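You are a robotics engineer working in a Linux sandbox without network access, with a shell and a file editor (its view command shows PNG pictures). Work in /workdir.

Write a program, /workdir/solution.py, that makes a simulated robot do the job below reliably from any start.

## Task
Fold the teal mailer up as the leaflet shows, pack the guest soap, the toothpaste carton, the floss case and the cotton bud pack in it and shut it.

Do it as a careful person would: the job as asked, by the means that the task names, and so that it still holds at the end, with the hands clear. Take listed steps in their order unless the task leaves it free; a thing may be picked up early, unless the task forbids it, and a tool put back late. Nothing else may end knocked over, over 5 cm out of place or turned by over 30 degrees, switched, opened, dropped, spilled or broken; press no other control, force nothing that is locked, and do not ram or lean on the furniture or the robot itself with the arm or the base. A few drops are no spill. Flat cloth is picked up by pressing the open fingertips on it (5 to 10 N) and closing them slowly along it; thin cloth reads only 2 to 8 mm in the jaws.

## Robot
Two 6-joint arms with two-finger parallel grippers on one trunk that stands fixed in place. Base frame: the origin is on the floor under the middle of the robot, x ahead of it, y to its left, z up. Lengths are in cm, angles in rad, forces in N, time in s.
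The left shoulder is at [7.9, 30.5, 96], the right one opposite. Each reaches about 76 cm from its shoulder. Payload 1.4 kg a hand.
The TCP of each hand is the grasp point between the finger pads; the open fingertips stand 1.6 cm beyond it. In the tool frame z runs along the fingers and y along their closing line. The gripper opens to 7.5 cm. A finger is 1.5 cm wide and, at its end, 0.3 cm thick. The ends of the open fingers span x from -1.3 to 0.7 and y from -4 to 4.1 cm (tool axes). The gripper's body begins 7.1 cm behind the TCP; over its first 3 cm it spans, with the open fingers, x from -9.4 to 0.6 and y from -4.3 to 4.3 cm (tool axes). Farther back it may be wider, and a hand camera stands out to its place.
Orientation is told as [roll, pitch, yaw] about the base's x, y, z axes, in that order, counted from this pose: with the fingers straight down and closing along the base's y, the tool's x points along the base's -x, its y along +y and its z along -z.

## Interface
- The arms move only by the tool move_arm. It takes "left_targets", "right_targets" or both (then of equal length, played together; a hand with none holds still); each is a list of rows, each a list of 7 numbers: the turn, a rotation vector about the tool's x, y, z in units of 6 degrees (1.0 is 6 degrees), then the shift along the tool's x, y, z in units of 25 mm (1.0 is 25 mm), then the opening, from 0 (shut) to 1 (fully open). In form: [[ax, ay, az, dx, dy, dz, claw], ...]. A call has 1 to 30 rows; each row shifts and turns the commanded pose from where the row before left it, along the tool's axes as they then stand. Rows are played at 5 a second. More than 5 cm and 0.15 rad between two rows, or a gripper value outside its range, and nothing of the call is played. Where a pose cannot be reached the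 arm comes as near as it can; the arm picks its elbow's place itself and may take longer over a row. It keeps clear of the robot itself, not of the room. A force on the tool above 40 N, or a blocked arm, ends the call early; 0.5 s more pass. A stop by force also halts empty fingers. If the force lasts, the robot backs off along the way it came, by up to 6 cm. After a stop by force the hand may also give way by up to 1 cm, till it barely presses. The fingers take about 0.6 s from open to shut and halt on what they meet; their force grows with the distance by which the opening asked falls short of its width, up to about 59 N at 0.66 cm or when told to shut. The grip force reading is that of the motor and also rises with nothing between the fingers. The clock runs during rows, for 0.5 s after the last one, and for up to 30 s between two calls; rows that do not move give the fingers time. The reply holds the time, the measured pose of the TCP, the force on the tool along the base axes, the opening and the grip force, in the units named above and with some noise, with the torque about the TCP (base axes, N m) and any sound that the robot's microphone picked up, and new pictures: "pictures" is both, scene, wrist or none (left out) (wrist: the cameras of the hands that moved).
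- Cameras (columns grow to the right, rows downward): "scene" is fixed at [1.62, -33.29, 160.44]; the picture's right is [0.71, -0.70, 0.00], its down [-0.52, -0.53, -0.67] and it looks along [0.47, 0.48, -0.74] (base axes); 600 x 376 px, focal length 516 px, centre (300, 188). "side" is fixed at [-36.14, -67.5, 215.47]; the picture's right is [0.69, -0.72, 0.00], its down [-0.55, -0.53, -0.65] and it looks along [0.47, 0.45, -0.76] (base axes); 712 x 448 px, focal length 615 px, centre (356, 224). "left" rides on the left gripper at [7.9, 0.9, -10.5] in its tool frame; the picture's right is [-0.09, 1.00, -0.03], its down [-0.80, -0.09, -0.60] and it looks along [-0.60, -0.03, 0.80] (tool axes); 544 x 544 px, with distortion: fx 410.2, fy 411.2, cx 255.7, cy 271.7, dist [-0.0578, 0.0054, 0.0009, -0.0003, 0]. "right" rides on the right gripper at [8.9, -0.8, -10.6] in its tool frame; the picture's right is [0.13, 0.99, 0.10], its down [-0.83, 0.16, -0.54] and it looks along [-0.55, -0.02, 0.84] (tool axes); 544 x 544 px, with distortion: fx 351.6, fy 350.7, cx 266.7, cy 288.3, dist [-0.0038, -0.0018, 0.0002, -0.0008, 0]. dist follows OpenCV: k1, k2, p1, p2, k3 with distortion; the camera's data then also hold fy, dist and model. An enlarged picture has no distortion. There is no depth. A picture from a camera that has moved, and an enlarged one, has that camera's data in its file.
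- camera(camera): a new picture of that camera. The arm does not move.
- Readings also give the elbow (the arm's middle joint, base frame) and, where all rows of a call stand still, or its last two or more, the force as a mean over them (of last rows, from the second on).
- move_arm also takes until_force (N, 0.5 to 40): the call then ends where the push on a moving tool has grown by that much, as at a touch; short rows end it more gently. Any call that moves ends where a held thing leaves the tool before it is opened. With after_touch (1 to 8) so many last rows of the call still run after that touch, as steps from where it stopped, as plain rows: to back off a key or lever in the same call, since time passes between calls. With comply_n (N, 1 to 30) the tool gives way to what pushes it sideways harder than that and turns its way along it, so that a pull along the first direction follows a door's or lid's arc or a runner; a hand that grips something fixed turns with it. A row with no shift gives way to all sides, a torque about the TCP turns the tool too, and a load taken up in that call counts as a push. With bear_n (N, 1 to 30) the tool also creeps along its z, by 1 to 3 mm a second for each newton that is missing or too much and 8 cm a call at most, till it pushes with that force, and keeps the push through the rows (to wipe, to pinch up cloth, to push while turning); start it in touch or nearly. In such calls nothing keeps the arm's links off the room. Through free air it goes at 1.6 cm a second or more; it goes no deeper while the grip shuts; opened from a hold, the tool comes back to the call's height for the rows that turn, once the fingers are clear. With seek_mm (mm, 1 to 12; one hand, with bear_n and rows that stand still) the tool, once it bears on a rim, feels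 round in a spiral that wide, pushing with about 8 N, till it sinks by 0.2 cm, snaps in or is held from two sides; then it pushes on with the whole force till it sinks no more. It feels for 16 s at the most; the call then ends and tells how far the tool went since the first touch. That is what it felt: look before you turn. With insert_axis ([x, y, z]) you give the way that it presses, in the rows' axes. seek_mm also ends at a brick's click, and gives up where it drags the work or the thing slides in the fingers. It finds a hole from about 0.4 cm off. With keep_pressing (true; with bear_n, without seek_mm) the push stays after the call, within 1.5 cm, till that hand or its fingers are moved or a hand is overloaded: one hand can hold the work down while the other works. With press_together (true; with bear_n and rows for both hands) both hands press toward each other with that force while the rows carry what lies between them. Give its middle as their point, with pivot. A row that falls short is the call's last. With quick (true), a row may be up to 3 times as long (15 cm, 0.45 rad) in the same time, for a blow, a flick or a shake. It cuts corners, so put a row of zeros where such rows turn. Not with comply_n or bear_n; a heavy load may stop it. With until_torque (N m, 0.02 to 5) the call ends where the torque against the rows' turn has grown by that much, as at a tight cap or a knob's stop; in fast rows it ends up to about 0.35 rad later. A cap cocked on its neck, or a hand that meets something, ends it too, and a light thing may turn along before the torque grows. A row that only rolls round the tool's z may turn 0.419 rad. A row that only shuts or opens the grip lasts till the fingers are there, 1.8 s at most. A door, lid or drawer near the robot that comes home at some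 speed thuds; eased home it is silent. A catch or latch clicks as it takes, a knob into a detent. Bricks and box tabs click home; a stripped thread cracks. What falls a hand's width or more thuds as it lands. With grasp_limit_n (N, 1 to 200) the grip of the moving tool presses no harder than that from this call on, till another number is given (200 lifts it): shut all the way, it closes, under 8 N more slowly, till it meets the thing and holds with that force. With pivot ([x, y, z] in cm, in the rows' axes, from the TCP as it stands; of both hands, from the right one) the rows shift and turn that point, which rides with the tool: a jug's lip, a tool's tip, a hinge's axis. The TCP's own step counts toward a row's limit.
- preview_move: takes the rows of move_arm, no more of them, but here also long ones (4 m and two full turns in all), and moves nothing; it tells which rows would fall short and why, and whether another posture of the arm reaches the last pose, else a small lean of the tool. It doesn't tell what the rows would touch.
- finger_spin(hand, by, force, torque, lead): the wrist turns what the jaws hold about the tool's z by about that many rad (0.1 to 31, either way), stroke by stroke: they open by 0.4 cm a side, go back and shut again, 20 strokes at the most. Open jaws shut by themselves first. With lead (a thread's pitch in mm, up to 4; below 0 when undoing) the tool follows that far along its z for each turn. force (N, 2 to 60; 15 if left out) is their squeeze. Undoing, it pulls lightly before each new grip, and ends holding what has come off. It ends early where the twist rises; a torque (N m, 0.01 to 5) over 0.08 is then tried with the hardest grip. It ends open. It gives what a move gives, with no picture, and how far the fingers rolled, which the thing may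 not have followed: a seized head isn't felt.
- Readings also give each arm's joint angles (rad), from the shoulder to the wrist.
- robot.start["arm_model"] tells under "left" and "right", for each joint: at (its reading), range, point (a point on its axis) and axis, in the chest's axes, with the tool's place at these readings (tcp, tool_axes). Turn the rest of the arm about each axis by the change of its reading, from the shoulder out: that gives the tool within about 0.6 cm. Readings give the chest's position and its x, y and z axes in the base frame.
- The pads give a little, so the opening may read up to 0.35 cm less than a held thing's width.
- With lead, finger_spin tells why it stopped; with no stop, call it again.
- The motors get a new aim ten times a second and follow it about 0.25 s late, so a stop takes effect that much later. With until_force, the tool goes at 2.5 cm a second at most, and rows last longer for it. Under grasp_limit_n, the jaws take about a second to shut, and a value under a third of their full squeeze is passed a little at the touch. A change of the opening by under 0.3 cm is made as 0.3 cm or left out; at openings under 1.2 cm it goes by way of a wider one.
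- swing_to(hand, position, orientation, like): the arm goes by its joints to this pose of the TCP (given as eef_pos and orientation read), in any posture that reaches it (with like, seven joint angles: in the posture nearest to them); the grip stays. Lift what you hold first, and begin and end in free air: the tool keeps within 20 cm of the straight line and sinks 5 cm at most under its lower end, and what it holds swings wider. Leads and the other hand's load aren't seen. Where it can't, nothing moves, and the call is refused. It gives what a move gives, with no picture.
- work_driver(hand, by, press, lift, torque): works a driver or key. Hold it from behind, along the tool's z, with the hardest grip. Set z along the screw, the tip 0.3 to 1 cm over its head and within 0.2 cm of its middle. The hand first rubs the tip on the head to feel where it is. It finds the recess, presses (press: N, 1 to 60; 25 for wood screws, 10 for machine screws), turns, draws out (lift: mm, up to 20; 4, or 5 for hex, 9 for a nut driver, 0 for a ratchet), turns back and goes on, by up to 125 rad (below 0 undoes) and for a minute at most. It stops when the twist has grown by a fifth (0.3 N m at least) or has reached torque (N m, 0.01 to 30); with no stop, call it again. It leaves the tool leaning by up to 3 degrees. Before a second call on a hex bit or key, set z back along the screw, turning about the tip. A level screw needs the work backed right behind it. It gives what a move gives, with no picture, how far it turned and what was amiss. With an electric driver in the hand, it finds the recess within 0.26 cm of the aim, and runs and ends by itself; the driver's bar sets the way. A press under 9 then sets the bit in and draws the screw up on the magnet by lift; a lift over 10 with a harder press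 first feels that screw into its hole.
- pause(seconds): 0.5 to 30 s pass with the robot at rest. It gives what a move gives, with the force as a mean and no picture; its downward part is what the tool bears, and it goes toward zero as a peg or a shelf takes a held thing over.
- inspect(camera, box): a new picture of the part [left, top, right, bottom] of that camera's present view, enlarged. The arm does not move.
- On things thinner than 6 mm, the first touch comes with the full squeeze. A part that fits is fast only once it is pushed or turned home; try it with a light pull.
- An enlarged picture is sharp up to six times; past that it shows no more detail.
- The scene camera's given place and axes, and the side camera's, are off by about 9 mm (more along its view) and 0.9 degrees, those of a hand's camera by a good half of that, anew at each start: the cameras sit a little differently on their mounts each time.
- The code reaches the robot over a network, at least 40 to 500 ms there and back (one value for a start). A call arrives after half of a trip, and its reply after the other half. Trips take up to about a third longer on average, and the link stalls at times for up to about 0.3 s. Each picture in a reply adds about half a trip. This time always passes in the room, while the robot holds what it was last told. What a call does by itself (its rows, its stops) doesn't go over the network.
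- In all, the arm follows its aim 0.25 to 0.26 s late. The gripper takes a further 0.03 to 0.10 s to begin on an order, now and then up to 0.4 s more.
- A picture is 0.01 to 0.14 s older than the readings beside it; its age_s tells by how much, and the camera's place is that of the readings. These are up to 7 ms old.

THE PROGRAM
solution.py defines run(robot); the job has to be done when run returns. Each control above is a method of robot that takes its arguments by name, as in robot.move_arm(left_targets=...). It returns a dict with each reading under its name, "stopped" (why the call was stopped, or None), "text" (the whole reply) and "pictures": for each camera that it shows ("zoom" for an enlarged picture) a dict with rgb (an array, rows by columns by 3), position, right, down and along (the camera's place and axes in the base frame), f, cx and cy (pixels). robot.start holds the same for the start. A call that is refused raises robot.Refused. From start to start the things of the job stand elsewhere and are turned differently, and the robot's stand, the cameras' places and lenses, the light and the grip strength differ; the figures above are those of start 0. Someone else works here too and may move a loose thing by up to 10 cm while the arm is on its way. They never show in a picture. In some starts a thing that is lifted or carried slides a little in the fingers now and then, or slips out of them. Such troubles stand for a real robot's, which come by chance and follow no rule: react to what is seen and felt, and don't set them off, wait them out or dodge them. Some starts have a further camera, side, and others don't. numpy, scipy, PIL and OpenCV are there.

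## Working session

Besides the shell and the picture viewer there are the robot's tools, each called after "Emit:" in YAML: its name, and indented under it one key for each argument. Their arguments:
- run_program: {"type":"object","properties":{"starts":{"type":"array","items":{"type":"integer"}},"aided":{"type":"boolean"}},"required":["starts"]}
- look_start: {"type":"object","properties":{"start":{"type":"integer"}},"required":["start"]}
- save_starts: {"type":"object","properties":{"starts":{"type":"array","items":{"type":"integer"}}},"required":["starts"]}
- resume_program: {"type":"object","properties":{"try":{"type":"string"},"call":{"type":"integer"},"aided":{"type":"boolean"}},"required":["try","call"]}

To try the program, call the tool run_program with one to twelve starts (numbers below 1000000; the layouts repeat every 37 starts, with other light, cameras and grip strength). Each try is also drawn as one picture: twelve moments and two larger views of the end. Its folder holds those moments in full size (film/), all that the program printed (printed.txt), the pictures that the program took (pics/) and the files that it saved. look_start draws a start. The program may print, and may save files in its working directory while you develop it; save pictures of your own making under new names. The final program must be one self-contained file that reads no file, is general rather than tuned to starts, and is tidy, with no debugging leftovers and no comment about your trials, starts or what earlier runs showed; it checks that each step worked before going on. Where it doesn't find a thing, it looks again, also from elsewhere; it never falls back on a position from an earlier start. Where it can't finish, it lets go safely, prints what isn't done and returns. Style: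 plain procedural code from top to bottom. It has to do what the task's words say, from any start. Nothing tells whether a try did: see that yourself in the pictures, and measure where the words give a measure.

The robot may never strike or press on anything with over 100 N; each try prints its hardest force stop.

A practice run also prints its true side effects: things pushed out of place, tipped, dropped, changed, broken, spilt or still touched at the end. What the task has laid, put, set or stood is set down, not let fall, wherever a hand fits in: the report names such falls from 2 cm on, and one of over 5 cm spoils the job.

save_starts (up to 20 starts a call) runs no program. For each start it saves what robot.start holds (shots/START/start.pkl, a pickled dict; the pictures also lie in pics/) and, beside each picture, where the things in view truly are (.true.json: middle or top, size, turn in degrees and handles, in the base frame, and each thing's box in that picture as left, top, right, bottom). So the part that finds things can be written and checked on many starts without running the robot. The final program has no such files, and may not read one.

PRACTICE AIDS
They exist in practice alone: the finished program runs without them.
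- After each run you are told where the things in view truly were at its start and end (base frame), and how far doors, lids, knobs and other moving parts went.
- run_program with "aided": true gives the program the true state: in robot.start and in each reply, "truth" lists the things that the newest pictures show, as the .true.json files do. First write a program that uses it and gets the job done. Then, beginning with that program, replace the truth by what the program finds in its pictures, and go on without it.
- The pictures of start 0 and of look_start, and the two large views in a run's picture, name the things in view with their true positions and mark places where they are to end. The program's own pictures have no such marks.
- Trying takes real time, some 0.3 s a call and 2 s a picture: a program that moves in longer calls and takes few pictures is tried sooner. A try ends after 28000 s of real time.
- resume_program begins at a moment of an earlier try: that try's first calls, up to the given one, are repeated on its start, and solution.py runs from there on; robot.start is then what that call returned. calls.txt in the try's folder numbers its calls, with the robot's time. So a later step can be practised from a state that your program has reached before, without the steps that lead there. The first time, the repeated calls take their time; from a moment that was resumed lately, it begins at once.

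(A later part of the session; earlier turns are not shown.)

```bash
cd /workdir && cat src/82_sides.py
```

```text
# ---------------------------------------------------------------- the ears and the side walls
# The mailer faces the robot from here on, so each hand has one side of it.

def hold_floor(hand):
    side = S.arm[hand].side
    pin(hand, (side, 80, 35, 55), (-5 * side, 0, 0.45), 14)


def fold_ear(hand, wall):
    hold_floor(other(hand))
    name, side = f"{hand} {wall} ear", -S.arm[hand].side
    hinge, angle = hinge_of(name, 7.6 if wall == "back" else -7.6), S.angles[name]
    stances = ((90, 140), (50, 40), (180, 105)) if wall == "back" else ((170, 165), (40, 28), (145, 200))

    def axes(a):
        return stance(side, *[np.interp(a, (0, 160), pair) for pair in stances])

    def aim(a, share):
        return pushing(hand, hinge, axes(a), a, 4.5, share, -0.55)

    reach(hand, placed(axes(angle), spot(hinge, angle, 4.5, -2.0)), 0.0, 4)
    go(hand, aim(angle - 5, 0), *[aim(a, 1.1) for a in span(angle, 172)], pace=0.7, rest=4)
    if angle > 60:
        call("pause", seconds=10)
    go(hand, *[aim(a, 0) for a in span(170, 70)], pace=1.2)
    withdraw(hand, 5)
    look({name: 95})


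def square_wall(hand, wall):
    """Set a wall upright by its ear."""
    side, end, before = -S.arm[hand].side, 1 if wall == "back" else -1, min(S.angles[wall], 86)
    hinge, T = hinge_of(wall), placed(stance(side, 90, 35 + 10 * end, 90), at(9.85 * side, 2.2 * end, 3.2))
    reach(hand, swung(hinge, before - 90) @ T, 0.4, 5)
    set_grip(hand, 0.0, grasp_limit_n=8)
    go(hand, *[swung(hinge, a - 90) @ T for a in span(before, 92)], bearing_on(hand, swung(hinge, 4) @ T, -2 * UP), pace=0.4, rest=2)
    let_go(hand)
    look({wall: 88})


def rolling(hand, turned):
    """Aim and opening of a hand whose inner pad has turned the inner wall so far, while its outer pad backs the outer wall."""
    side = -S.arm[hand].side
    hinge = hinge_of(hand + " outer", np.interp(turned, (150, 230), (-0.3, 0.4)))
    outer = min(90, turned - 20)
    rim = outer + np.interp(turned - outer, (20, 60, 125), (8, 35, 96))
    radius = np.interp(turned, (30, 70, 185, 238), (4.5, 2.8, 2.8, 5.3))
    place = spot(hinge, turned, radius, -HALF) + 6.09 * outward(hinge, outer) + 0.68 * outward(hinge, rim)
    lean, forward = np.interp(turned, (110, 180, 225, 240), (48, 30, 10, 0)), np.interp(turned, (60, 150, 230), (0, 20, 30))
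    R = S.box[:3, :3] @ turn((0, side, 0), lean) @ tool((0, 0, 0), 90, forward, 90)[:3, :3]
    gap = (np.interp(turned, (112, 130, 170, 195), (2.0, 1.2, 1.0, HALF)) + (hinge.centre - place) @ hinge.flat) / math.cos(math.radians(lean))
    gap = min(gap, 7.5) if turned > 112 else np.interp(turned, (75, 108), (0, 5.2))
    pad = np.array([TIP[0], side * gap / 2, TIP[2]])
    force = np.interp(turned, (100, 118, 200, 238), (1.4, 4.0, 4.0, 1.0)) * outward(hinge, turned + 90) - np.interp(turned, (180, 210, 238), (0, 3, 1)) * hinge.flat
    return bearing_on(hand, placed(R, place, pad), force, pad), gap / 7.5


def side_edge(hand):
    """Distance and angle of a side's free edge from the floor's crease."""
    return polar(hinge_of(hand + " outer"), apply(panel_poses(S.box, S.angles)[hand + " inner"], (-23.2 * S.arm[hand].side, 0, 0)))


def lift_side(hand):
    hold_floor(other(hand))
    S.angles[hand + " inner"] = sprung(0.63 * prise(hand, hinge_of(hand + " rim"), 6.74, 10, 42, 2))
    S.loose.add(hand + " inner")
    look()


def roll_over(hand):
    """Raise a side wall and roll it over the ears, till the fingers stand on either side of it."""
    side, hinge, (radius, angle) = -S.arm[hand].side, hinge_of(hand + " outer", -0.3), side_edge(hand)
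    panels = descendants(hand + " outer")
    half_rolled = sum(S.angles[name] for name in panels) > 130
    aims, openings = zip(*[rolling(hand, a) for a in span(142 if half_rolled else 30, 240, 8)])
    if half_rolled:
        reach(hand, shifted(aims[0], 5 * hinge.flat - UP), openings[0], 3)
        go(hand, shifted(aims[0], -UP), pace=0.8)
    elif angle < 30:
        slip_under(hand, hinge, stance(side, 90, 48, 180), angle, radius)
    else:
        reach(hand, aims[0], 0.0, 2)
    S.angles |= dict.fromkeys(panels, 60.0)
    S.loose |= set(panels)
    go(hand, *aims, grip=openings, pace=0.8, rest=1)
    if tip_of(hand)[2] > S.table + 4:
        raise Failed("the fingers do not go down beside the wall")


def squeeze_wall(hand):
    """Squeeze a rolled wall's tabs across the floor, then draw them down into their slots with a light grip."""
    side = -S.arm[hand].side
    R = stance(side, 90, 30, 90)
    go(S.pin.hand, bearing_on(S.pin.hand, S.pin.pose, -6 * UP), pace=1.0)  # the wall shuts with a jerk
    for squeeze in (12, 24, 36, 200, 200):
        with suppress(Failed):
            go(hand, placed(R, at((10.48 - min(width(hand), 2.8) / 2) * side, 0.4, 1.2)), grip=0.0, rest=2, grasp_limit_n=squeeze)
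        if width(hand) < 0.95:
            break
    go(S.pin.hand, braced(0 * UP), pace=1.0)
    T = placed(R, at(10.05 * side, 0.4, 1.2))
    go(hand, T, grip=0.84 / 7.5, grasp_limit_n=200, rest=3)
    go(hand, bearing_on(hand, T, -10 * UP), pace=0.7, rest=2)


def roll_side(hand):
    """Roll a side wall in and press it till its tabs click."""
    hold_floor(other(hand))
    for wall, least in (("back", 180), ("front", 180), ("back", 83), ("front", 83)):
        if not S.latched and S.angles[hand + " outer"] < 25 and S.angles[wall] < least:
            square_wall(hand, wall)
    roll_over(hand)
    for _ in range(3):
        if not S.clicks:
            squeeze_wall(hand)
    let_go(hand, 0.4, 7)
    rolled = dict.fromkeys(descendants(hand + " outer"), 90.0)
    look(rolled, by=[hand])
    if S.angles[hand + " outer"] > (70 if S.clicks else 82):
        S.angles |= rolled
        press_rim(hand)
        if S.clicks:
            locked = rolled | dict.fromkeys(("front", "back", hand + " front ear", hand + " back ear"), 90.0)
            S.angles, S.loose, S.latched, S.clicks = S.angles | locked, S.loose - set(locked), S.latched | {hand}, 0


def hold_rim(hand):
    side = S.arm[hand].side
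    pin(hand, (side, 90, 52, 0), (-10 * side, 0, 6.45), 15)


def press_rim(hand):
    side = -S.arm[hand].side
    T = placed(stance(side, 180, 20, 90), at(9.7 * side, 0, 6.6))
    reach(hand, shifted(T, UP), 0.0, 2)
    go(hand, T, bearing_on(hand, T, -4 * UP), pace=0.5, rest=1)
    go(hand, bearing_on(hand, T, -12 * UP), bearing_on(hand, T, -25 * UP), pace=0.7, rest=1)
    go(hand, bearing_on(hand, T, -10 * UP), T, shifted(T, 3 * UP), pace=1)
```

Emit:
resume_program:
  try: "077_start18"
  call: 395
  aided: true

```text
start 18: the program ran to its end; ended at 999 s after 107 calls; force stops 0; side effects: kit box is still touched; picture: runs/078_start18/film.png
truly, at the start (base frame, cm): teal mailer middle [43.5, 0.5, 74.0], turned 145.0 degrees; guest soap middle [24.3, -39.2, 74.9], turned -38.0 degrees; teal mailer inside top [43.3, 0.2, 74.2], turned 145.0 degrees; toothpaste carton middle [40.9, 20.9, 74.9], turned -6.0 degrees; floss case middle [33.1, -50.1, 74.7], turned -22.0 degrees; cotton bud pack middle [54.2, 30.3, 74.8], turned -28.0 degrees; teal mailer right wall top middle [29.8, 10.1, 74.0], turned to 0.0 degrees (shut 90.0, open 0.0); teal mailer right inner wall middle [27.1, 12.1, 74.0], turned to 0.0 degrees (shut 90.0, open 0.0); teal mailer right outer wall middle [32.6, 8.2, 74.0], turned to -0.0 degrees (shut 90.0, open 0.0); teal mailer right front ear middle [38.3, 15.0, 74.0], turned to -0.0 degrees (shut 90.0, open 0.0); teal mailer right back ear middle [28.2, 0.5, 74.0], turned to 0.0 degrees (shut 90.0, open 0.0); teal mailer tuck flap middle [28.5, -20.9, 74.0], turned to -0.0 degrees (shut 90.0, open 0.0); teal mailer lid middle [33.4, -14.0, 74.0], turned to -0.0 degrees (shut 90.0, open 0.0); teal mailer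 front wall middle [48.7, 7.8, 74.0], turned to 0.0 degrees (shut 90.0, open 0.0); teal mailer right lid wing middle [23.9, -7.5, 74.0], turned to 0.0 degrees (shut 90.0, open 0.0); teal mailer back wall middle [38.4, -6.8, 74.0], turned to -0.0 degrees (shut 90.0, open 0.0)
truly, at the end (base frame, cm): teal mailer middle [40.7, -0.1, 74.0], turned -90.0 degrees; guest soap middle [41.6, -40.9, 74.9], turned 0.0 degrees; teal mailer inside top [41.1, -0.1, 74.2], turned -90.0 degrees; toothpaste carton middle [41.1, 40.4, 74.9], turned 0.0 degrees; floss case middle [33.1, -50.1, 74.7], turned -22.0 degrees; cotton bud pack middle [55.2, 40.2, 74.8], turned -1.0 degrees; teal mailer right wall top middle [40.8, -10.2, 80.1], turned to 90.9 degrees (shut 90.0, open 0.0); teal mailer left inner wall middle [40.7, 9.5, 77.1], turned to 86.4 degrees (shut 90.0, open 0.0); teal mailer left outer wall middle [40.7, 10.2, 77.1], turned to 89.6 degrees (shut 90.0, open 0.0); teal mailer left front ear middle [37.4, 9.9, 77.0], turned to 89.5 degrees (shut 90.0, open 0.0); teal mailer left back ear middle [44.0, 9.9, 77.0], turned to 89.5 degrees (shut 90.0, open 0.0); teal mailer left wall top middle [40.7, 9.9, 80.1], turned to 93.0 degrees (shut 90.0, open 0.0); teal mailer right inner wall middle [40.8, -9.8, 77.1], turned to 88.4 degrees (shut 90.0, open 0.0); teal mailer right outer wall middle [40.8, -10.5, 77.1], turned to 89.5 degrees (shut 90.0, open 0.0); teal mailer front wall middle [34.8, -0.2, 77.0], turned to 89.4 degrees (shut 90.0, open 0.0); teal mailer right front ear middle [37.5, -10.2, 77.0], turned to 89.5 degrees (shut 90.0, open 0.0)
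truly, parts that move: teal mailer right wall top turns from 90 (shut) to 0 (open) degrees: 0 at the start, -0.4 to 99 on the way, 90.9 at the end; teal mailer right inner wall turns from 90 (shut) to 0 (open) degrees: 0 at the start, 0 to 108.2 on the way, 88.4 at the end; teal mailer right outer wall turns from 90 (shut) to 0 (open) degrees: -0 at the start, -0 to 90.4 on the way, 89.5 at the end; teal mailer right front ear turns from 90 (shut) to 0 (open) degrees: -0 at the start, -26.5 to 168.9 on the way, 89.5 at the end; teal mailer right back ear turns from 90 (shut) to 0 (open) degrees: 0 at the start, -27.9 to 172 on the way, 89.8 at the end; teal mailer tuck flap turns from 90 (shut) to 0 (open) degrees: -0 at the start, -0 to 131.1 on the way, 67.5 at the end; teal mailer lid turns from 90 (shut) to 0 (open) degrees: -0 at the start, -39 to 10 on the way, -18.1 at the end; teal mailer front wall turns from 90 (shut) to 0 (open) degrees: 0 at the start, 0 to 145.8 on the way, 89.4 at the end
calls 502 pics 19 real 1209 retries []
```

```bash
cd /workdir && cut -c1-260 runs/078_start18/log.txt | head -80; grep -n -i "click" runs/078_start18/calls.txt | head
```

```text
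   look[396-398] siscle q0.58 at 41.4,0.3,-90 moved -0.1,-0.0,-0 err 0.1,0.1,0 
== lock the left side#1: call 398 t=808.6
   look[406-408] siscle q0.56 at 41.7,0.1,-90 moved 0.2,0.3,-0 err 0.3,-0.1,0 back=84/85
   look[416-418] lescsi q0.56 at 41.5,0.0,-90 moved 0.1,-0.2,0 err 0.1,-0.0,0 front=87/88 RfrontE=83/88
   [424] ask 0.00 lim None G 35.7 r tip [ 5.39 -0.32  0.7 ] lag [-1.46  2.28  2.55] F [ 1.58 -2.71  7.7 ] w 0.0
   [425] ask 0.00 lim 12 G 7.8 l tip [-9.23  0.59  1.82] lag [-0.15  0.19  0.62] F [-2.91 -2.08  5.  ] w 2.73
   [426] ask 0.00 lim 24 G 11.9 l tip [-9.56  0.7   1.91] lag [-0.45  0.3   0.7 ] F [-1.81 -1.29  6.  ] w 1.58
   [427] ask 0.00 lim 36 G 27.6 l tip [-9.93  0.8   1.87] lag [-0.24  0.4   0.67] F [-0.5 -0.3  3.4] w 0.88
   [428] ask 0.00 lim None G 34.8 r tip [ 5.65 -0.44  0.53] lag [-3.64  5.56  4.96] F [ 1.69 -1.71 17.  ] w 0.0
   [429] ask 0.84 lim 200 G 52.0 l tip [-10.04   0.83   1.88] lag [0.01 0.43 0.68] F [-0.6 -0.6  4.2] w 0.86
   [430] ask 0.84 lim None G 52.2 l tip [-10.     0.63   1.73] lag [2.14 4.04 3.45] F [ 0.02  3.3  12.3 ] w 0.84
   [431] ask 0.00 lim None G 35.3 r tip [ 5.51 -0.26  0.68] lag [-1.35  2.33  2.53] F [ 1.59 -1.41  9.8 ] w 0.0
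   [432] ask 0.00 lim 12 G 13.8 l tip [-10.04   0.82   1.88] lag [0.02 0.42 0.68] F [-0.11 -1.1   5.1 ] w 0.9
   [433] ask 0.00 lim None G 35.5 r tip [ 5.64 -0.4   0.56] lag [-3.66  5.6   4.99] F [ 1.79 -2.01 17.4 ] w 0.0
   [434] ask 0.84 lim 200 G 5.9 l tip [-9.99  0.79  1.88] lag [0.06 0.39 0.68] F [-0.61 -1.5   3.5 ] w 0.92
  ~~ 435 click, click
   [435] ask 0.84 lim None G 6.7 l tip [-10.01   0.61   1.5 ] lag [2.12 4.02 3.21] F [-0.4  0.2  7.4] w 0.92
   look[439-442] lescsi q0.46 at 41.7,-0.2,-90 moved 0.2,0.2,-0 err 0.2,-0.0,0 RfrontE=83/88 Louter=90 Lrim=52 Linner=77/99
== lift the right side#1: call 447 t=897.6
   look[454-455] sisc q0.56 at 41.8,-0.4,-90 moved 0.2,0.1,-0 err 0.3,-0.2,-0 Linner=90/86
   prise 44
   look[472-474] scrisi q0.53 at 41.8,-0.4,-90 moved 0.0,-0.0,-0 err 0.3,-0.3,-0 Rinner=12/11 Linner=90/86
== lock the right side#1: call 474 t=940.9
   [480] ask 0.00 lim None G 36.9 l tip [-5.18 -0.14  0.68] lag [2.   2.57 2.65] F [-0.89 -1.71  8.  ] w 0.0
   [481] ask 0.00 lim 12 G 11.5 r tip [9.2  0.75 1.86] lag [0.13 0.34 0.65] F [ 2.   -0.39  4.8 ] w 2.68
   [482] ask 0.00 lim 24 G 16.6 r tip [9.24 0.71 1.9 ] lag [0.11 0.3  0.69] F [ 3.61 -2.28  4.3 ] w 2.02
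   [483] ask 0.00 lim 36 G 29.3 r tip [9.77 0.85 1.9 ] lag [0.31 0.44 0.69] F [ 0.31 -1.1   4.8 ] w 0.88
   [484] ask 0.00 lim None G 37.3 l tip [-5.54 -0.31  0.49] lag [4.39 6.02 5.09] F [-0.9  -0.51 16.1 ] w 0.0
   [485] ask 0.84 lim 200 G 51.7 r tip [9.89 0.91 1.92] lag [-0.15  0.5   0.72] F [-1.2  -0.61  2.1 ] w 0.84
   [486] ask 0.84 lim None G 51.8 r tip [9.92 0.79 1.81] lag [-1.79  3.93  3.5 ] F [-1.69 -1.21 12.3 ] w 0.84
   [487] ask 0.00 lim None G 37.1 l tip [-5.31 -0.15  0.64] lag [1.87 2.55 2.61] F [-2.09 -1.61  6.3 ] w 0.0
   [488] ask 0.00 lim 12 G 13.1 r tip [9.86 0.93 1.89] lag [-0.19  0.52  0.68] F [ 0.41 -1.7   6.6 ] w 0.9
   [489] ask 0.00 lim None G 37.4 l tip [-5.59 -0.32  0.46] lag [4.34 6.02 5.06] F [-1.1   0.09 13.9 ] w 0.0
   [490] ask 0.84 lim 200 G 6.9 r tip [9.86 0.94 1.89] lag [-0.18  0.53  0.68] F [ 0.4 -0.3  2.8] w 0.92
  ~~ 491 click, click
   [491] ask 0.84 lim None G 6.2 r tip [9.91 0.74 1.3 ] lag [-1.8   3.87  2.99] F [-0.9   0.29  8.  ] w 0.92
   look[495-497] risi q0.39 at 41.9,0.1,-90 moved -0.5,0.1,1 err 0.3,-0.1,0 Router=90 Rrim=60 Rinner=54/99 Linner=90/86
== pack the guest soap#1: call 502 t=998.9
```

```bash
cd /workdir && cat src/20_arm.py src/30_move.py src/70_touch.py
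```

```text
# ---------------------------------------------------------------- arm model

JOINTS = [0, 1, 3, 4, 5, 6]
TOOL_DOWN = np.diag([-1.0, 1.0, -1.0])
TIP = np.array([-0.08, 0.0, 1.6])  # middle of the shut fingers' end, tool frame
STIFFNESS = np.array([80.0, 80.0, 80.0, 10.0, 10.0, 10.0])  # of the joints, N m a radian
LINK_MASSES = (1.5, 1.0, 0.45, 0.4, 0.7)
# Errors of an arm: its mount (6), its joints' zeros (6), their sag under load (4), its camera's seat (6).
ERROR_MEAN = np.r_[np.zeros(12), np.radians([0.04, 0.04, 0.2, 0.1]), np.zeros(6)]
ERROR_SPREAD = np.r_[1.5, 1.0, 1.0, np.radians([0.5, 0.6, 0.3, 0.7, 0.8, 0.8, 3.5, 2.0, 2.5, 0.04, 0.06, 0.15, 0.2]),
                     0.4, 0.4, 0.8, np.radians([0.4, 0.4, 0.4])]


def new_arm(start, hand):
    model = start["arm_model"][hand]
    chest = pose(orthonormal(np.array(start["chest axes"]).T), start["chest position"])
    arm = SimpleNamespace(
        at=np.array(model["at"])[JOINTS], limits=np.array(model["range"])[JOINTS],
        points=apply(chest, np.array(model["point"])[JOINTS]),
        axes=np.array([unit(chest[:3, :3] @ a) for a in np.array(model["axis"])[JOINTS]]),
        tool=chest @ pose(orthonormal(np.array(model["tool_axes"]).T), model["tcp"]),
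        error=ERROR_MEAN.copy(), aim=read_pose(start, hand), grip=min(1.0, start[hand + "_gripper_width"] / 7.5),
        side=1 if hand == "left" else -1, views=[], tips=None, lens=None, seat=None)
    arm.aim_joints = np.array(start[hand + "_joint angles"])[JOINTS]
    return arm


def read_pose(reply, hand):
    return pose(Rotation.from_euler("xyz", reply[hand + "_orientation"]).as_matrix() @ TOOL_DOWN, reply[hand + "_eef_pos"])


def chain(arm, q):
    """Tool pose, joint axes and joint places at the joint angles q."""
    R, p, axes, points = np.eye(3), np.zeros(3), [], []
    for axis, point, angle in zip(arm.axes, arm.points, q - arm.at):
        axes.append(R @ axis)
        points.append(R @ point + p)
        R = R @ rot(axis * angle)
        p = points[-1] - R @ point
    return pose(R, p) @ arm.tool, np.array(axes), np.array(points)


def gravity_load(arm, q):
    T, axes, points = chain(arm, q)
    centres = [(points[1] + points[2]) / 2, (points[2] + points[3]) / 2, points[4], points[5], apply(T, (-4.4, 0, -9))]
    load = np.zeros(4)
    for j in range(1, 5):
        lever = sum(m * (c - points[j]) for m, c in zip(LINK_MASSES[j - 1:], centres[j - 1:]))
        load[j - 1] = 0.0981 * (axes[j][1] * lever[0] - axes[j][0] * lever[1])
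    return load


def mount(arm, error):
    return pose(p=arm.points[0]) @ nudge(error[:6]) @ pose(p=-arm.points[0])


def joint_slip(error, load):
    return error[6:12] + np.r_[0, error[12:16] * load, 0]


def true_pose(arm, q, error=None, load=None):
    """Where the tool really is when the motors read q."""
    error = arm.error if error is None else error
    load = gravity_load(arm, q) if load is None else load
    return mount(arm, error) @ chain(arm, q + joint_slip(error, load))[0]


def solve_chain(arm, target, q, rounds=40):
    """Joint angles for a tool pose of the ideal arm, and what is left of the distance."""
    weight, miss = np.array([1, 1, 1, 20, 20, 20.0]), 1e9
    for _ in range(rounds):
        T, axes, points = chain(arm, q)
        e = np.concatenate([target[:3, 3] - T[:3, 3], rotvec(target[:3, :3] @ T[:3, :3].T)]) * weight
        before, miss = miss, math.sqrt(e @ e)
        if miss < 2e-3 or abs(before - miss) < 1e-4:
            break
        J = np.vstack([np.cross(axes, T[:3, 3] - points).T, axes.T]) * weight[:, None]
        step = np.linalg.solve(J.T @ J + 0.3 * np.eye(6), J.T @ e)
        q = np.clip(q + step * min(1, 0.4 / (np.abs(step).max() + 1e-9)), arm.limits[:, 0] - 0.15, arm.limits[:, 1] + 0.15)
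    return q, miss


def solve(arm, target, q):
    """Motor angles that bring the tool truly to the target, and their room to the joints' ends (below 0: out of reach)."""
    real, miss = solve_chain(arm, inv(mount(arm, arm.error)) @ target, q + arm.error[6:12])
    q = real - joint_slip(arm.error, gravity_load(arm, real))
    room = min((q - arm.limits[:, 0]).min(), (arm.limits[:, 1] - q).min(), q[2] - 0.42)
    return q, room if miss < 0.02 else min(room, 0) - miss


def bearing_on(hand, target, force, point=TIP):
    """The pose to aim at so that a point of the tool, held up at the target, pushes with a force."""
    arm = S.arm[hand]
    q = solve(arm, target, arm.aim_joints)[0]
    T, axes, points = chain(arm, q)
    return true_pose(arm, q + np.cross(axes, apply(T, point) - points) @ np.asarray(force, float) / 100 / STIFFNESS)


def motor_angles(hand):
    """The joints' readings, sharpened by the steadier reading of the tool's pose."""
    return solve_chain(S.arm[hand], read_pose(S.reply, hand), np.array(S.reply[hand + "_joint angles"])[JOINTS])[0]


def where(hand):
    return true_pose(S.arm[hand], motor_angles(hand))


def aimed(hand):
    return true_pose(S.arm[hand], S.arm[hand].aim_joints)


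def width(hand):
    return S.reply[hand + "_gripper_width"]


# ---------------------------------------------------------------- motion

def call(name, **arguments):
    reply = getattr(S.robot, name)(**arguments)
    if "left_eef_pos" in reply:
        S.reply, S.balls = reply, {}
    S.clicks += str(reply.get("heard")).count("click")
    return reply


def aim_at(hand, q):
    """Note where a hand is now aimed, and give the step to there in the units of a row."""
    arm = S.arm[hand]
    step = offset(inv(arm.aim) @ chain(arm, q)[0])
    arm.aim, arm.aim_joints = chain(arm, q)[0], q
    return [*map(float, step[3:] / math.radians(6)), *map(float, step[:3] / 2.5)]


def play(tracks, **options):
    """Play lists of (motor angles, opening), one for each moving hand."""
    while any(tracks.values()):
        count, rows = min(30, max(len(track) for track in tracks.values())), {}
        whole = {hand: [(arm.aim_joints, arm.grip)] + tracks.get(hand, []) for hand, arm in S.arm.items()}
        for hand in tracks:
            part = (whole[hand] + whole[hand][-1:] * count)[1:count + 1]
            rows[hand + "_targets"] = [aim_at(hand, q) + [float(grip)] for q, grip in part]
            S.arm[hand].grip = part[-1][1]
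        reply = call("move_arm", pictures="none", **rows, **options)
        trouble = reply["stopped"] or next((str(reply[key]) for key in reply if "reach" in key), None)
        if not trouble:
            tracks = {hand: track[count:] for hand, track in tracks.items()}
            continue
        row = re.search(r"row (\d+)", trouble)
        done, S.adrift = int(row[1]) if row else count, set(HANDS)
        for hand, track in whole.items():
            aim_at(hand, motor_angles(hand) if reply["stopped"] else track[:done][-1][0])
        if S.held or "left the tool" not in trouble:
            raise Failed("a move was cut short: " + trouble)
        # A panel that slides out from between the fingers stops the call, too; the move goes on.
        rest = {hand: track[done + 1:] or track[-1:] for hand, track in whole.items()}
        tracks = {hand: [(q, track[0][1]) for q in joint_track(S.arm[hand], S.arm[hand].aim_joints, track[0][0], 1.0)] + track[1:]
                  for hand, track in rest.items()}


def steps_between(A, B, pace):
    d = offset(inv(A) @ B)
    return max(1, math.ceil(max(np.linalg.norm(d[:3]) / pace, np.linalg.norm(d[3:]) / min(0.11, 0.09 * pace)) - 1e-6))


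def follow(paths, pace=2.5, grips=None, rest=0, **options):
    """Move the hands through lists of true tool poses at pace cm a row. grips holds an opening, or one for each pose."""
    grips = grips or {}
    tracks = {hand: [] for hand in paths}
    last = {hand: (aimed(hand), S.arm[hand].aim_joints) for hand in paths}
    for k in range(max(len(path) for path in paths.values())):
        goals = {hand: path[min(k, len(path) - 1)] for hand, path in paths.items()}
        count = max(steps_between(last[hand][0], goal, pace) for hand, goal in goals.items())
        for hand, goal in goals.items():
            begin, q = last[hand]
            openings = np.atleast_1d(grips.get(hand, S.arm[hand].grip))
            for i in range(count):
                q, room = solve(S.arm[hand], blend(begin, goal, (i + 1) / count), q)
                if room < 0:
                    raise Failed(f"the {hand} hand cannot reach {np.round(goal[:3, 3], 1)}")
                tracks[hand].append((q, np.interp(k - 1 + (i + 1) / count, range(len(openings)), openings)))
            last[hand] = goal, q
    play({hand: track + track[-1:] * rest for hand, track in tracks.items()}, **options)


def go(hand, *path, grip=None, **options):
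    follow({hand: path}, grips=None if grip is None else {hand: grip}, **options)


def settle(hand, target, close=0.2, rounds=2):
    """Shift a hand's aim until its fingertips are where a pose has them."""
    for _ in range(rounds):
        miss = apply(target, TIP) - apply(where(hand), TIP)
        if np.linalg.norm(miss) > close:
            go(hand, shifted(aimed(hand), miss * min(0.9, 1.2 / np.linalg.norm(miss))), pace=0.6, rest=1)


def lead(hand, target, opening):
    """Bring the fingertips slowly to a pose under a load that is not known."""
    go(hand, aimed(hand), shifted(target, apply(aimed(hand), TIP) - apply(where(hand), TIP)), grip=(S.arm[hand].grip, opening), pace=0.5, rest=1)
    settle(hand, target)


def set_grip(hand, opening, **options):
    play({hand: [(S.arm[hand].aim_joints, opening)] * 2}, **options)


def joint_track(arm, begin, end, pace=3.0):
    """Motor angles on the straight way through joint space, in steps that a row can take."""
    count = 1
    while True:
        track = [begin + (end - begin) * i / count for i in range(count + 1)]
        poses = [chain(arm, q)[0] for q in track]
        need = max(steps_between(a, b, pace) for a, b in zip(poses, poses[1:]))
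        if need == 1:
            return track[1:]
        count = count * need if count == 1 else count + max(1, count // 6)


def swing(goals, grips=None, rest=0):
    """Move the hands through joint space to motor angles."""
    play({hand: [(q, (grips or {}).get(hand, S.arm[hand].grip))
                 for q in joint_track(S.arm[hand], S.arm[hand].aim_joints, goal) + [goal] * rest]
          for hand, goal in goals.items()})


def renew_aim(hand):
    """Tell the robot a hand's aim outright: rows are steps, and a move that was cut short leaves their sum in doubt."""
    arm = S.arm[hand]
    call("swing_to", hand=hand, position=arm.aim[:3, 3].tolist(), like=np.insert(arm.aim_joints, 2, 0).tolist(),
         orientation=Rotation.from_matrix(arm.aim[:3, :3] @ TOOL_DOWN).as_euler("xyz").tolist())
    S.adrift.discard(hand)


def posture(hand, target):
    """Motor angles for a true tool pose, found from a plain posture, and their room."""
    arm = S.arm[hand]
    bearing = math.atan2(target[1, 3] - arm.points[0][1], target[0, 3] - arm.points[0][0])
    roll = math.radians(wrap(math.degrees(math.atan2(-target[0, 1], target[1, 1]) - bearing)))
    return solve(arm, target, np.array([-arm.side * bearing, 0.6, 1.5, 0.8, 1.57, arm.side * roll]))


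def placed(R, place, point=TIP):
    return pose(R, np.asarray(place, float) - R @ point)


def tool(tip, facing, lean=0.0, toward=0.0, point=TIP):
    """Tool pose with a point of it at tip. Upright, its camera would look toward the heading facing;
    the fingers then lean by some degrees so that they point toward another heading."""
    return placed(turn(cross(heading(toward), UP), lean) @ turn(UP, facing) @ TOOL_DOWN, tip, point)


def from_shoulder(hand, place):
    """Level distance and bearing of a place from a hand's shoulder."""
    way = place - S.arm[hand].points[0]
    return math.hypot(way[0], way[1]), bearing_of(way)


# ---------------------------------------------------------------- working on the mailer with a fingertip

CREASE_MOMENT = 1.0  # N cm that a centimetre of crease resists with


def at(x, y, z):
    """The point at x, y of the mailer's frame and z above the table."""
    return apply(S.box, (x, y, z - HALF))


def stance(side, facing, lean=0.0, toward=0.0):
    """A tool's axes, with the headings counted in the mailer's frame; mirrored for side -1."""
    return S.box[:3, :3] @ tool((0, 0, 0), 90 + side * (facing - 90), lean, 90 + side * (toward - 90))[:3, :3]


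def flat_on(hand, place, push, lean):
    """A tool's axes with the flat of its fingers toward a push, leaning into it."""
    toward = bearing_of(push)
    return tool(place, toward + 90 * np.sign(wrap(bearing_of(place - S.arm[hand].points[0]) - toward)), lean, toward)[:3, :3]


def tip_of(hand, point=TIP):
    return apply(where(hand), point)


def hinge_of(name, along=0.0, **angles):
    """A place on a panel's crease and the directions about it, with some hinges at other angles than now."""
    panel = PANELS[name]
    parent, axis = panel_poses(S.box, S.angles | angles)[panel.parent], np.abs(cross(UP, panel.way))
    return SimpleNamespace(centre=apply(parent, panel.crease + along * axis), flat=parent[:3, :3] @ panel.way, normal=parent[:3, 2],
                           length=((panel.outline - panel.crease[:2]) @ panel.way[:2]).max(),
                           moment=CREASE_MOMENT * np.ptp(panel.outline @ axis[:2]))


def outward(hinge, angle):
    return math.cos(math.radians(angle)) * hinge.flat + math.sin(math.radians(angle)) * hinge.normal


def spot(hinge, angle, radius, inside=-0.35):
    return hinge.centre + radius * outward(hinge, angle) + inside * outward(hinge, angle + 90)


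def polar(hinge, place):
    a, b = (place - hinge.centre) @ hinge.flat, (place - hinge.centre) @ hinge.normal
    return math.hypot(a, b), (math.degrees(math.atan2(b, a)) + 90) % 360 - 90


def swung(hinge, angle):
    return pose(p=hinge.centre) @ pose(turn(cross(hinge.flat, hinge.normal), angle)) @ pose(p=-hinge.centre)


def sprung(angle):
    """The angle at which a crease comes to rest after it was folded so far."""
    return max(0.0, 0.58 * (angle - 13))


def span(begin, end, step=12.0):
    return np.linspace(begin, end, 1 + max(1, math.ceil(abs(end - begin) / step)))[1:]


def pin(hand, axes, place, force):
    """Hold the mailer down with shut fingertips, in a stance and at a place in its frame."""
    for _ in range(3):
        if is_pinning(hand) and np.linalg.norm((tip_of(hand) - at(*place))[:2]) < 2.5:
            return
        unpin()
        park(other(hand))
        T = placed(stance(*axes), at(*place))
        reach(hand, shifted(T, UP), 0.0)
        go(hand, T, bearing_on(hand, T, -force * UP), pace=0.8)
        S.pin = SimpleNamespace(hand=hand, pose=T, force=force)
        look()


def braced(push):
    """The aim of the pinning hand that takes its share of a sideways push."""
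    return bearing_on(S.pin.hand, S.pin.pose, -S.pin.force * UP - 0.5 * push * (1, 1, 0))


def unpin():
    if S.pin:
        hand, force, T, S.pin = S.pin.hand, S.pin.force, where(S.pin.hand), None
        if force:
            go(hand, bearing_on(hand, T, -0.6 * force * UP), bearing_on(hand, T, -4 * UP), shifted(T, 1.5 * UP), pace=3.5)
            withdraw(hand, 5)
        else:
            let_go(hand, 0.35)


def prise(hand, hinge, length, push, top, creases=1):
    """Press a pad against a flat panel's edge, lift it by friction and turn it on to the angle top; tell how far it came."""
    R = flat_on(hand, spot(hinge, 0, length), -hinge.flat, 11)
    pad = np.array([TIP[0], 2.3 * np.sign(R[:, 1] @ hinge.flat), TIP[2]])

    def aim(place, force):
        return bearing_on(hand, placed(R, place, pad), force, pad)

    edge = spot(hinge, 0, length, -HALF)
    reach(hand, placed(R, edge + 1.3 * hinge.flat + UP, pad), 0.6, 3)
    go(hand, aim(edge + 1.3 * hinge.flat, -3 * UP), aim(edge, -3 * UP - 3 * hinge.flat), pace=0.4, rest=1)
    length = min(length + 0.3, polar(hinge, tip_of(hand, pad))[0])
    follow({hand: [aim(spot(hinge, 0, length, -HALF), -3 * UP - push * hinge.flat)], S.pin.hand: [braced(-push * hinge.flat)]}, pace=0.6)
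    angle, extra, held = 0.0, 0.0, True
    for _ in range(30):
        step = 4 if angle < 20 else 7
        lift = hinge.moment / length * np.interp(angle / creases, (0, 13, 25), (0.6, 1.35, 1.1))
        press = min(push, 3 + lift / math.tan(math.radians(max(1, angle - 12))))
        go(hand, aim(spot(hinge, angle + step, length, 0), (lift + extra) * outward(hinge, angle + 90) - press * outward(hinge, angle + step / 2)), pace=0.06 * step)
        before, (radius, angle) = angle, polar(hinge, tip_of(hand, pad))
        held = radius > 0.9 * length - 0.6 and angle < before + 25
        extra += np.clip(0.15 * (step - 0.5 - (angle - before)), -0.8, 0.6) * 6 / length
        if angle > top or not held:
            break
    lowered = [aim(spot(hinge, a, length, 0), -outward(hinge, a)) for a in span(angle, 0.4 * angle)] if held else []
    follow({hand: lowered + [placed(R, spot(hinge, 0.4 * angle, length, 0) + 1.5 * hinge.flat + UP, pad)],
            S.pin.hand: [braced(0 * UP)]}, pace=0.8)
    withdraw(hand, 3)
    return angle if held else before


def pushing(hand, hinge, R, angle, radius, share, inside=-0.35, steep=0.0):
    """The aim of a fingertip that bears on a panel's outer face with a share of what its crease resists with."""
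    place = spot(hinge, angle, radius, inside)
    r, a = polar(hinge, place)
    return bearing_on(hand, placed(R, place), share * hinge.moment / r * (outward(hinge, a + 90) - steep * outward(hinge, a)))


def pushed_angle(hand, hinge, inside=-0.35):
    radius, angle = polar(hinge, tip_of(hand))
    return angle - math.degrees(math.asin(np.clip(inside / radius, -1, 1)))


def slip_under(hand, hinge, R, angle, length):
    """Slide the shut fingertips under a panel's raised edge."""
    height = max(0.0, (length - 2) * math.sin(math.radians(angle)) - 1.0)
    edge, down = length * math.cos(math.radians(angle)), 2.5 * (height == 0) * UP
    reach(hand, placed(R, spot(hinge, 0, edge + 1.4, height + 1)), 0.0, 2)
    go(hand, *[bearing_on(hand, placed(R, spot(hinge, 0, r, height)), -down) for r in (edge + 1.4, edge - 1.6)], pace=0.5)


def press_on(hand, hinge, R, goal, radius, share, most, seconds):
    """Bear harder on a panel until it has come to an angle, and keep it there while the crease sets."""
    for _ in range(24):
        now = pushed_angle(hand, hinge)
        if seconds <= 0 or polar(hinge, tip_of(hand))[0] < 0.6 * radius:
            break
        if now > goal + 1.5 or now < goal - 1.5 and share < most:
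            share = min(most, share + np.sign(goal - now) * np.clip(0.06 * abs(goal - now), 0.25, 0.6))
            go(hand, pushing(hand, hinge, R, np.clip(now, goal - 12, goal), radius, share, steep=0.25), pace=0.7, rest=1)
        if now > goal - 1.5 or share >= most:
            call("pause", seconds=2)
            seconds -= 2.5
```

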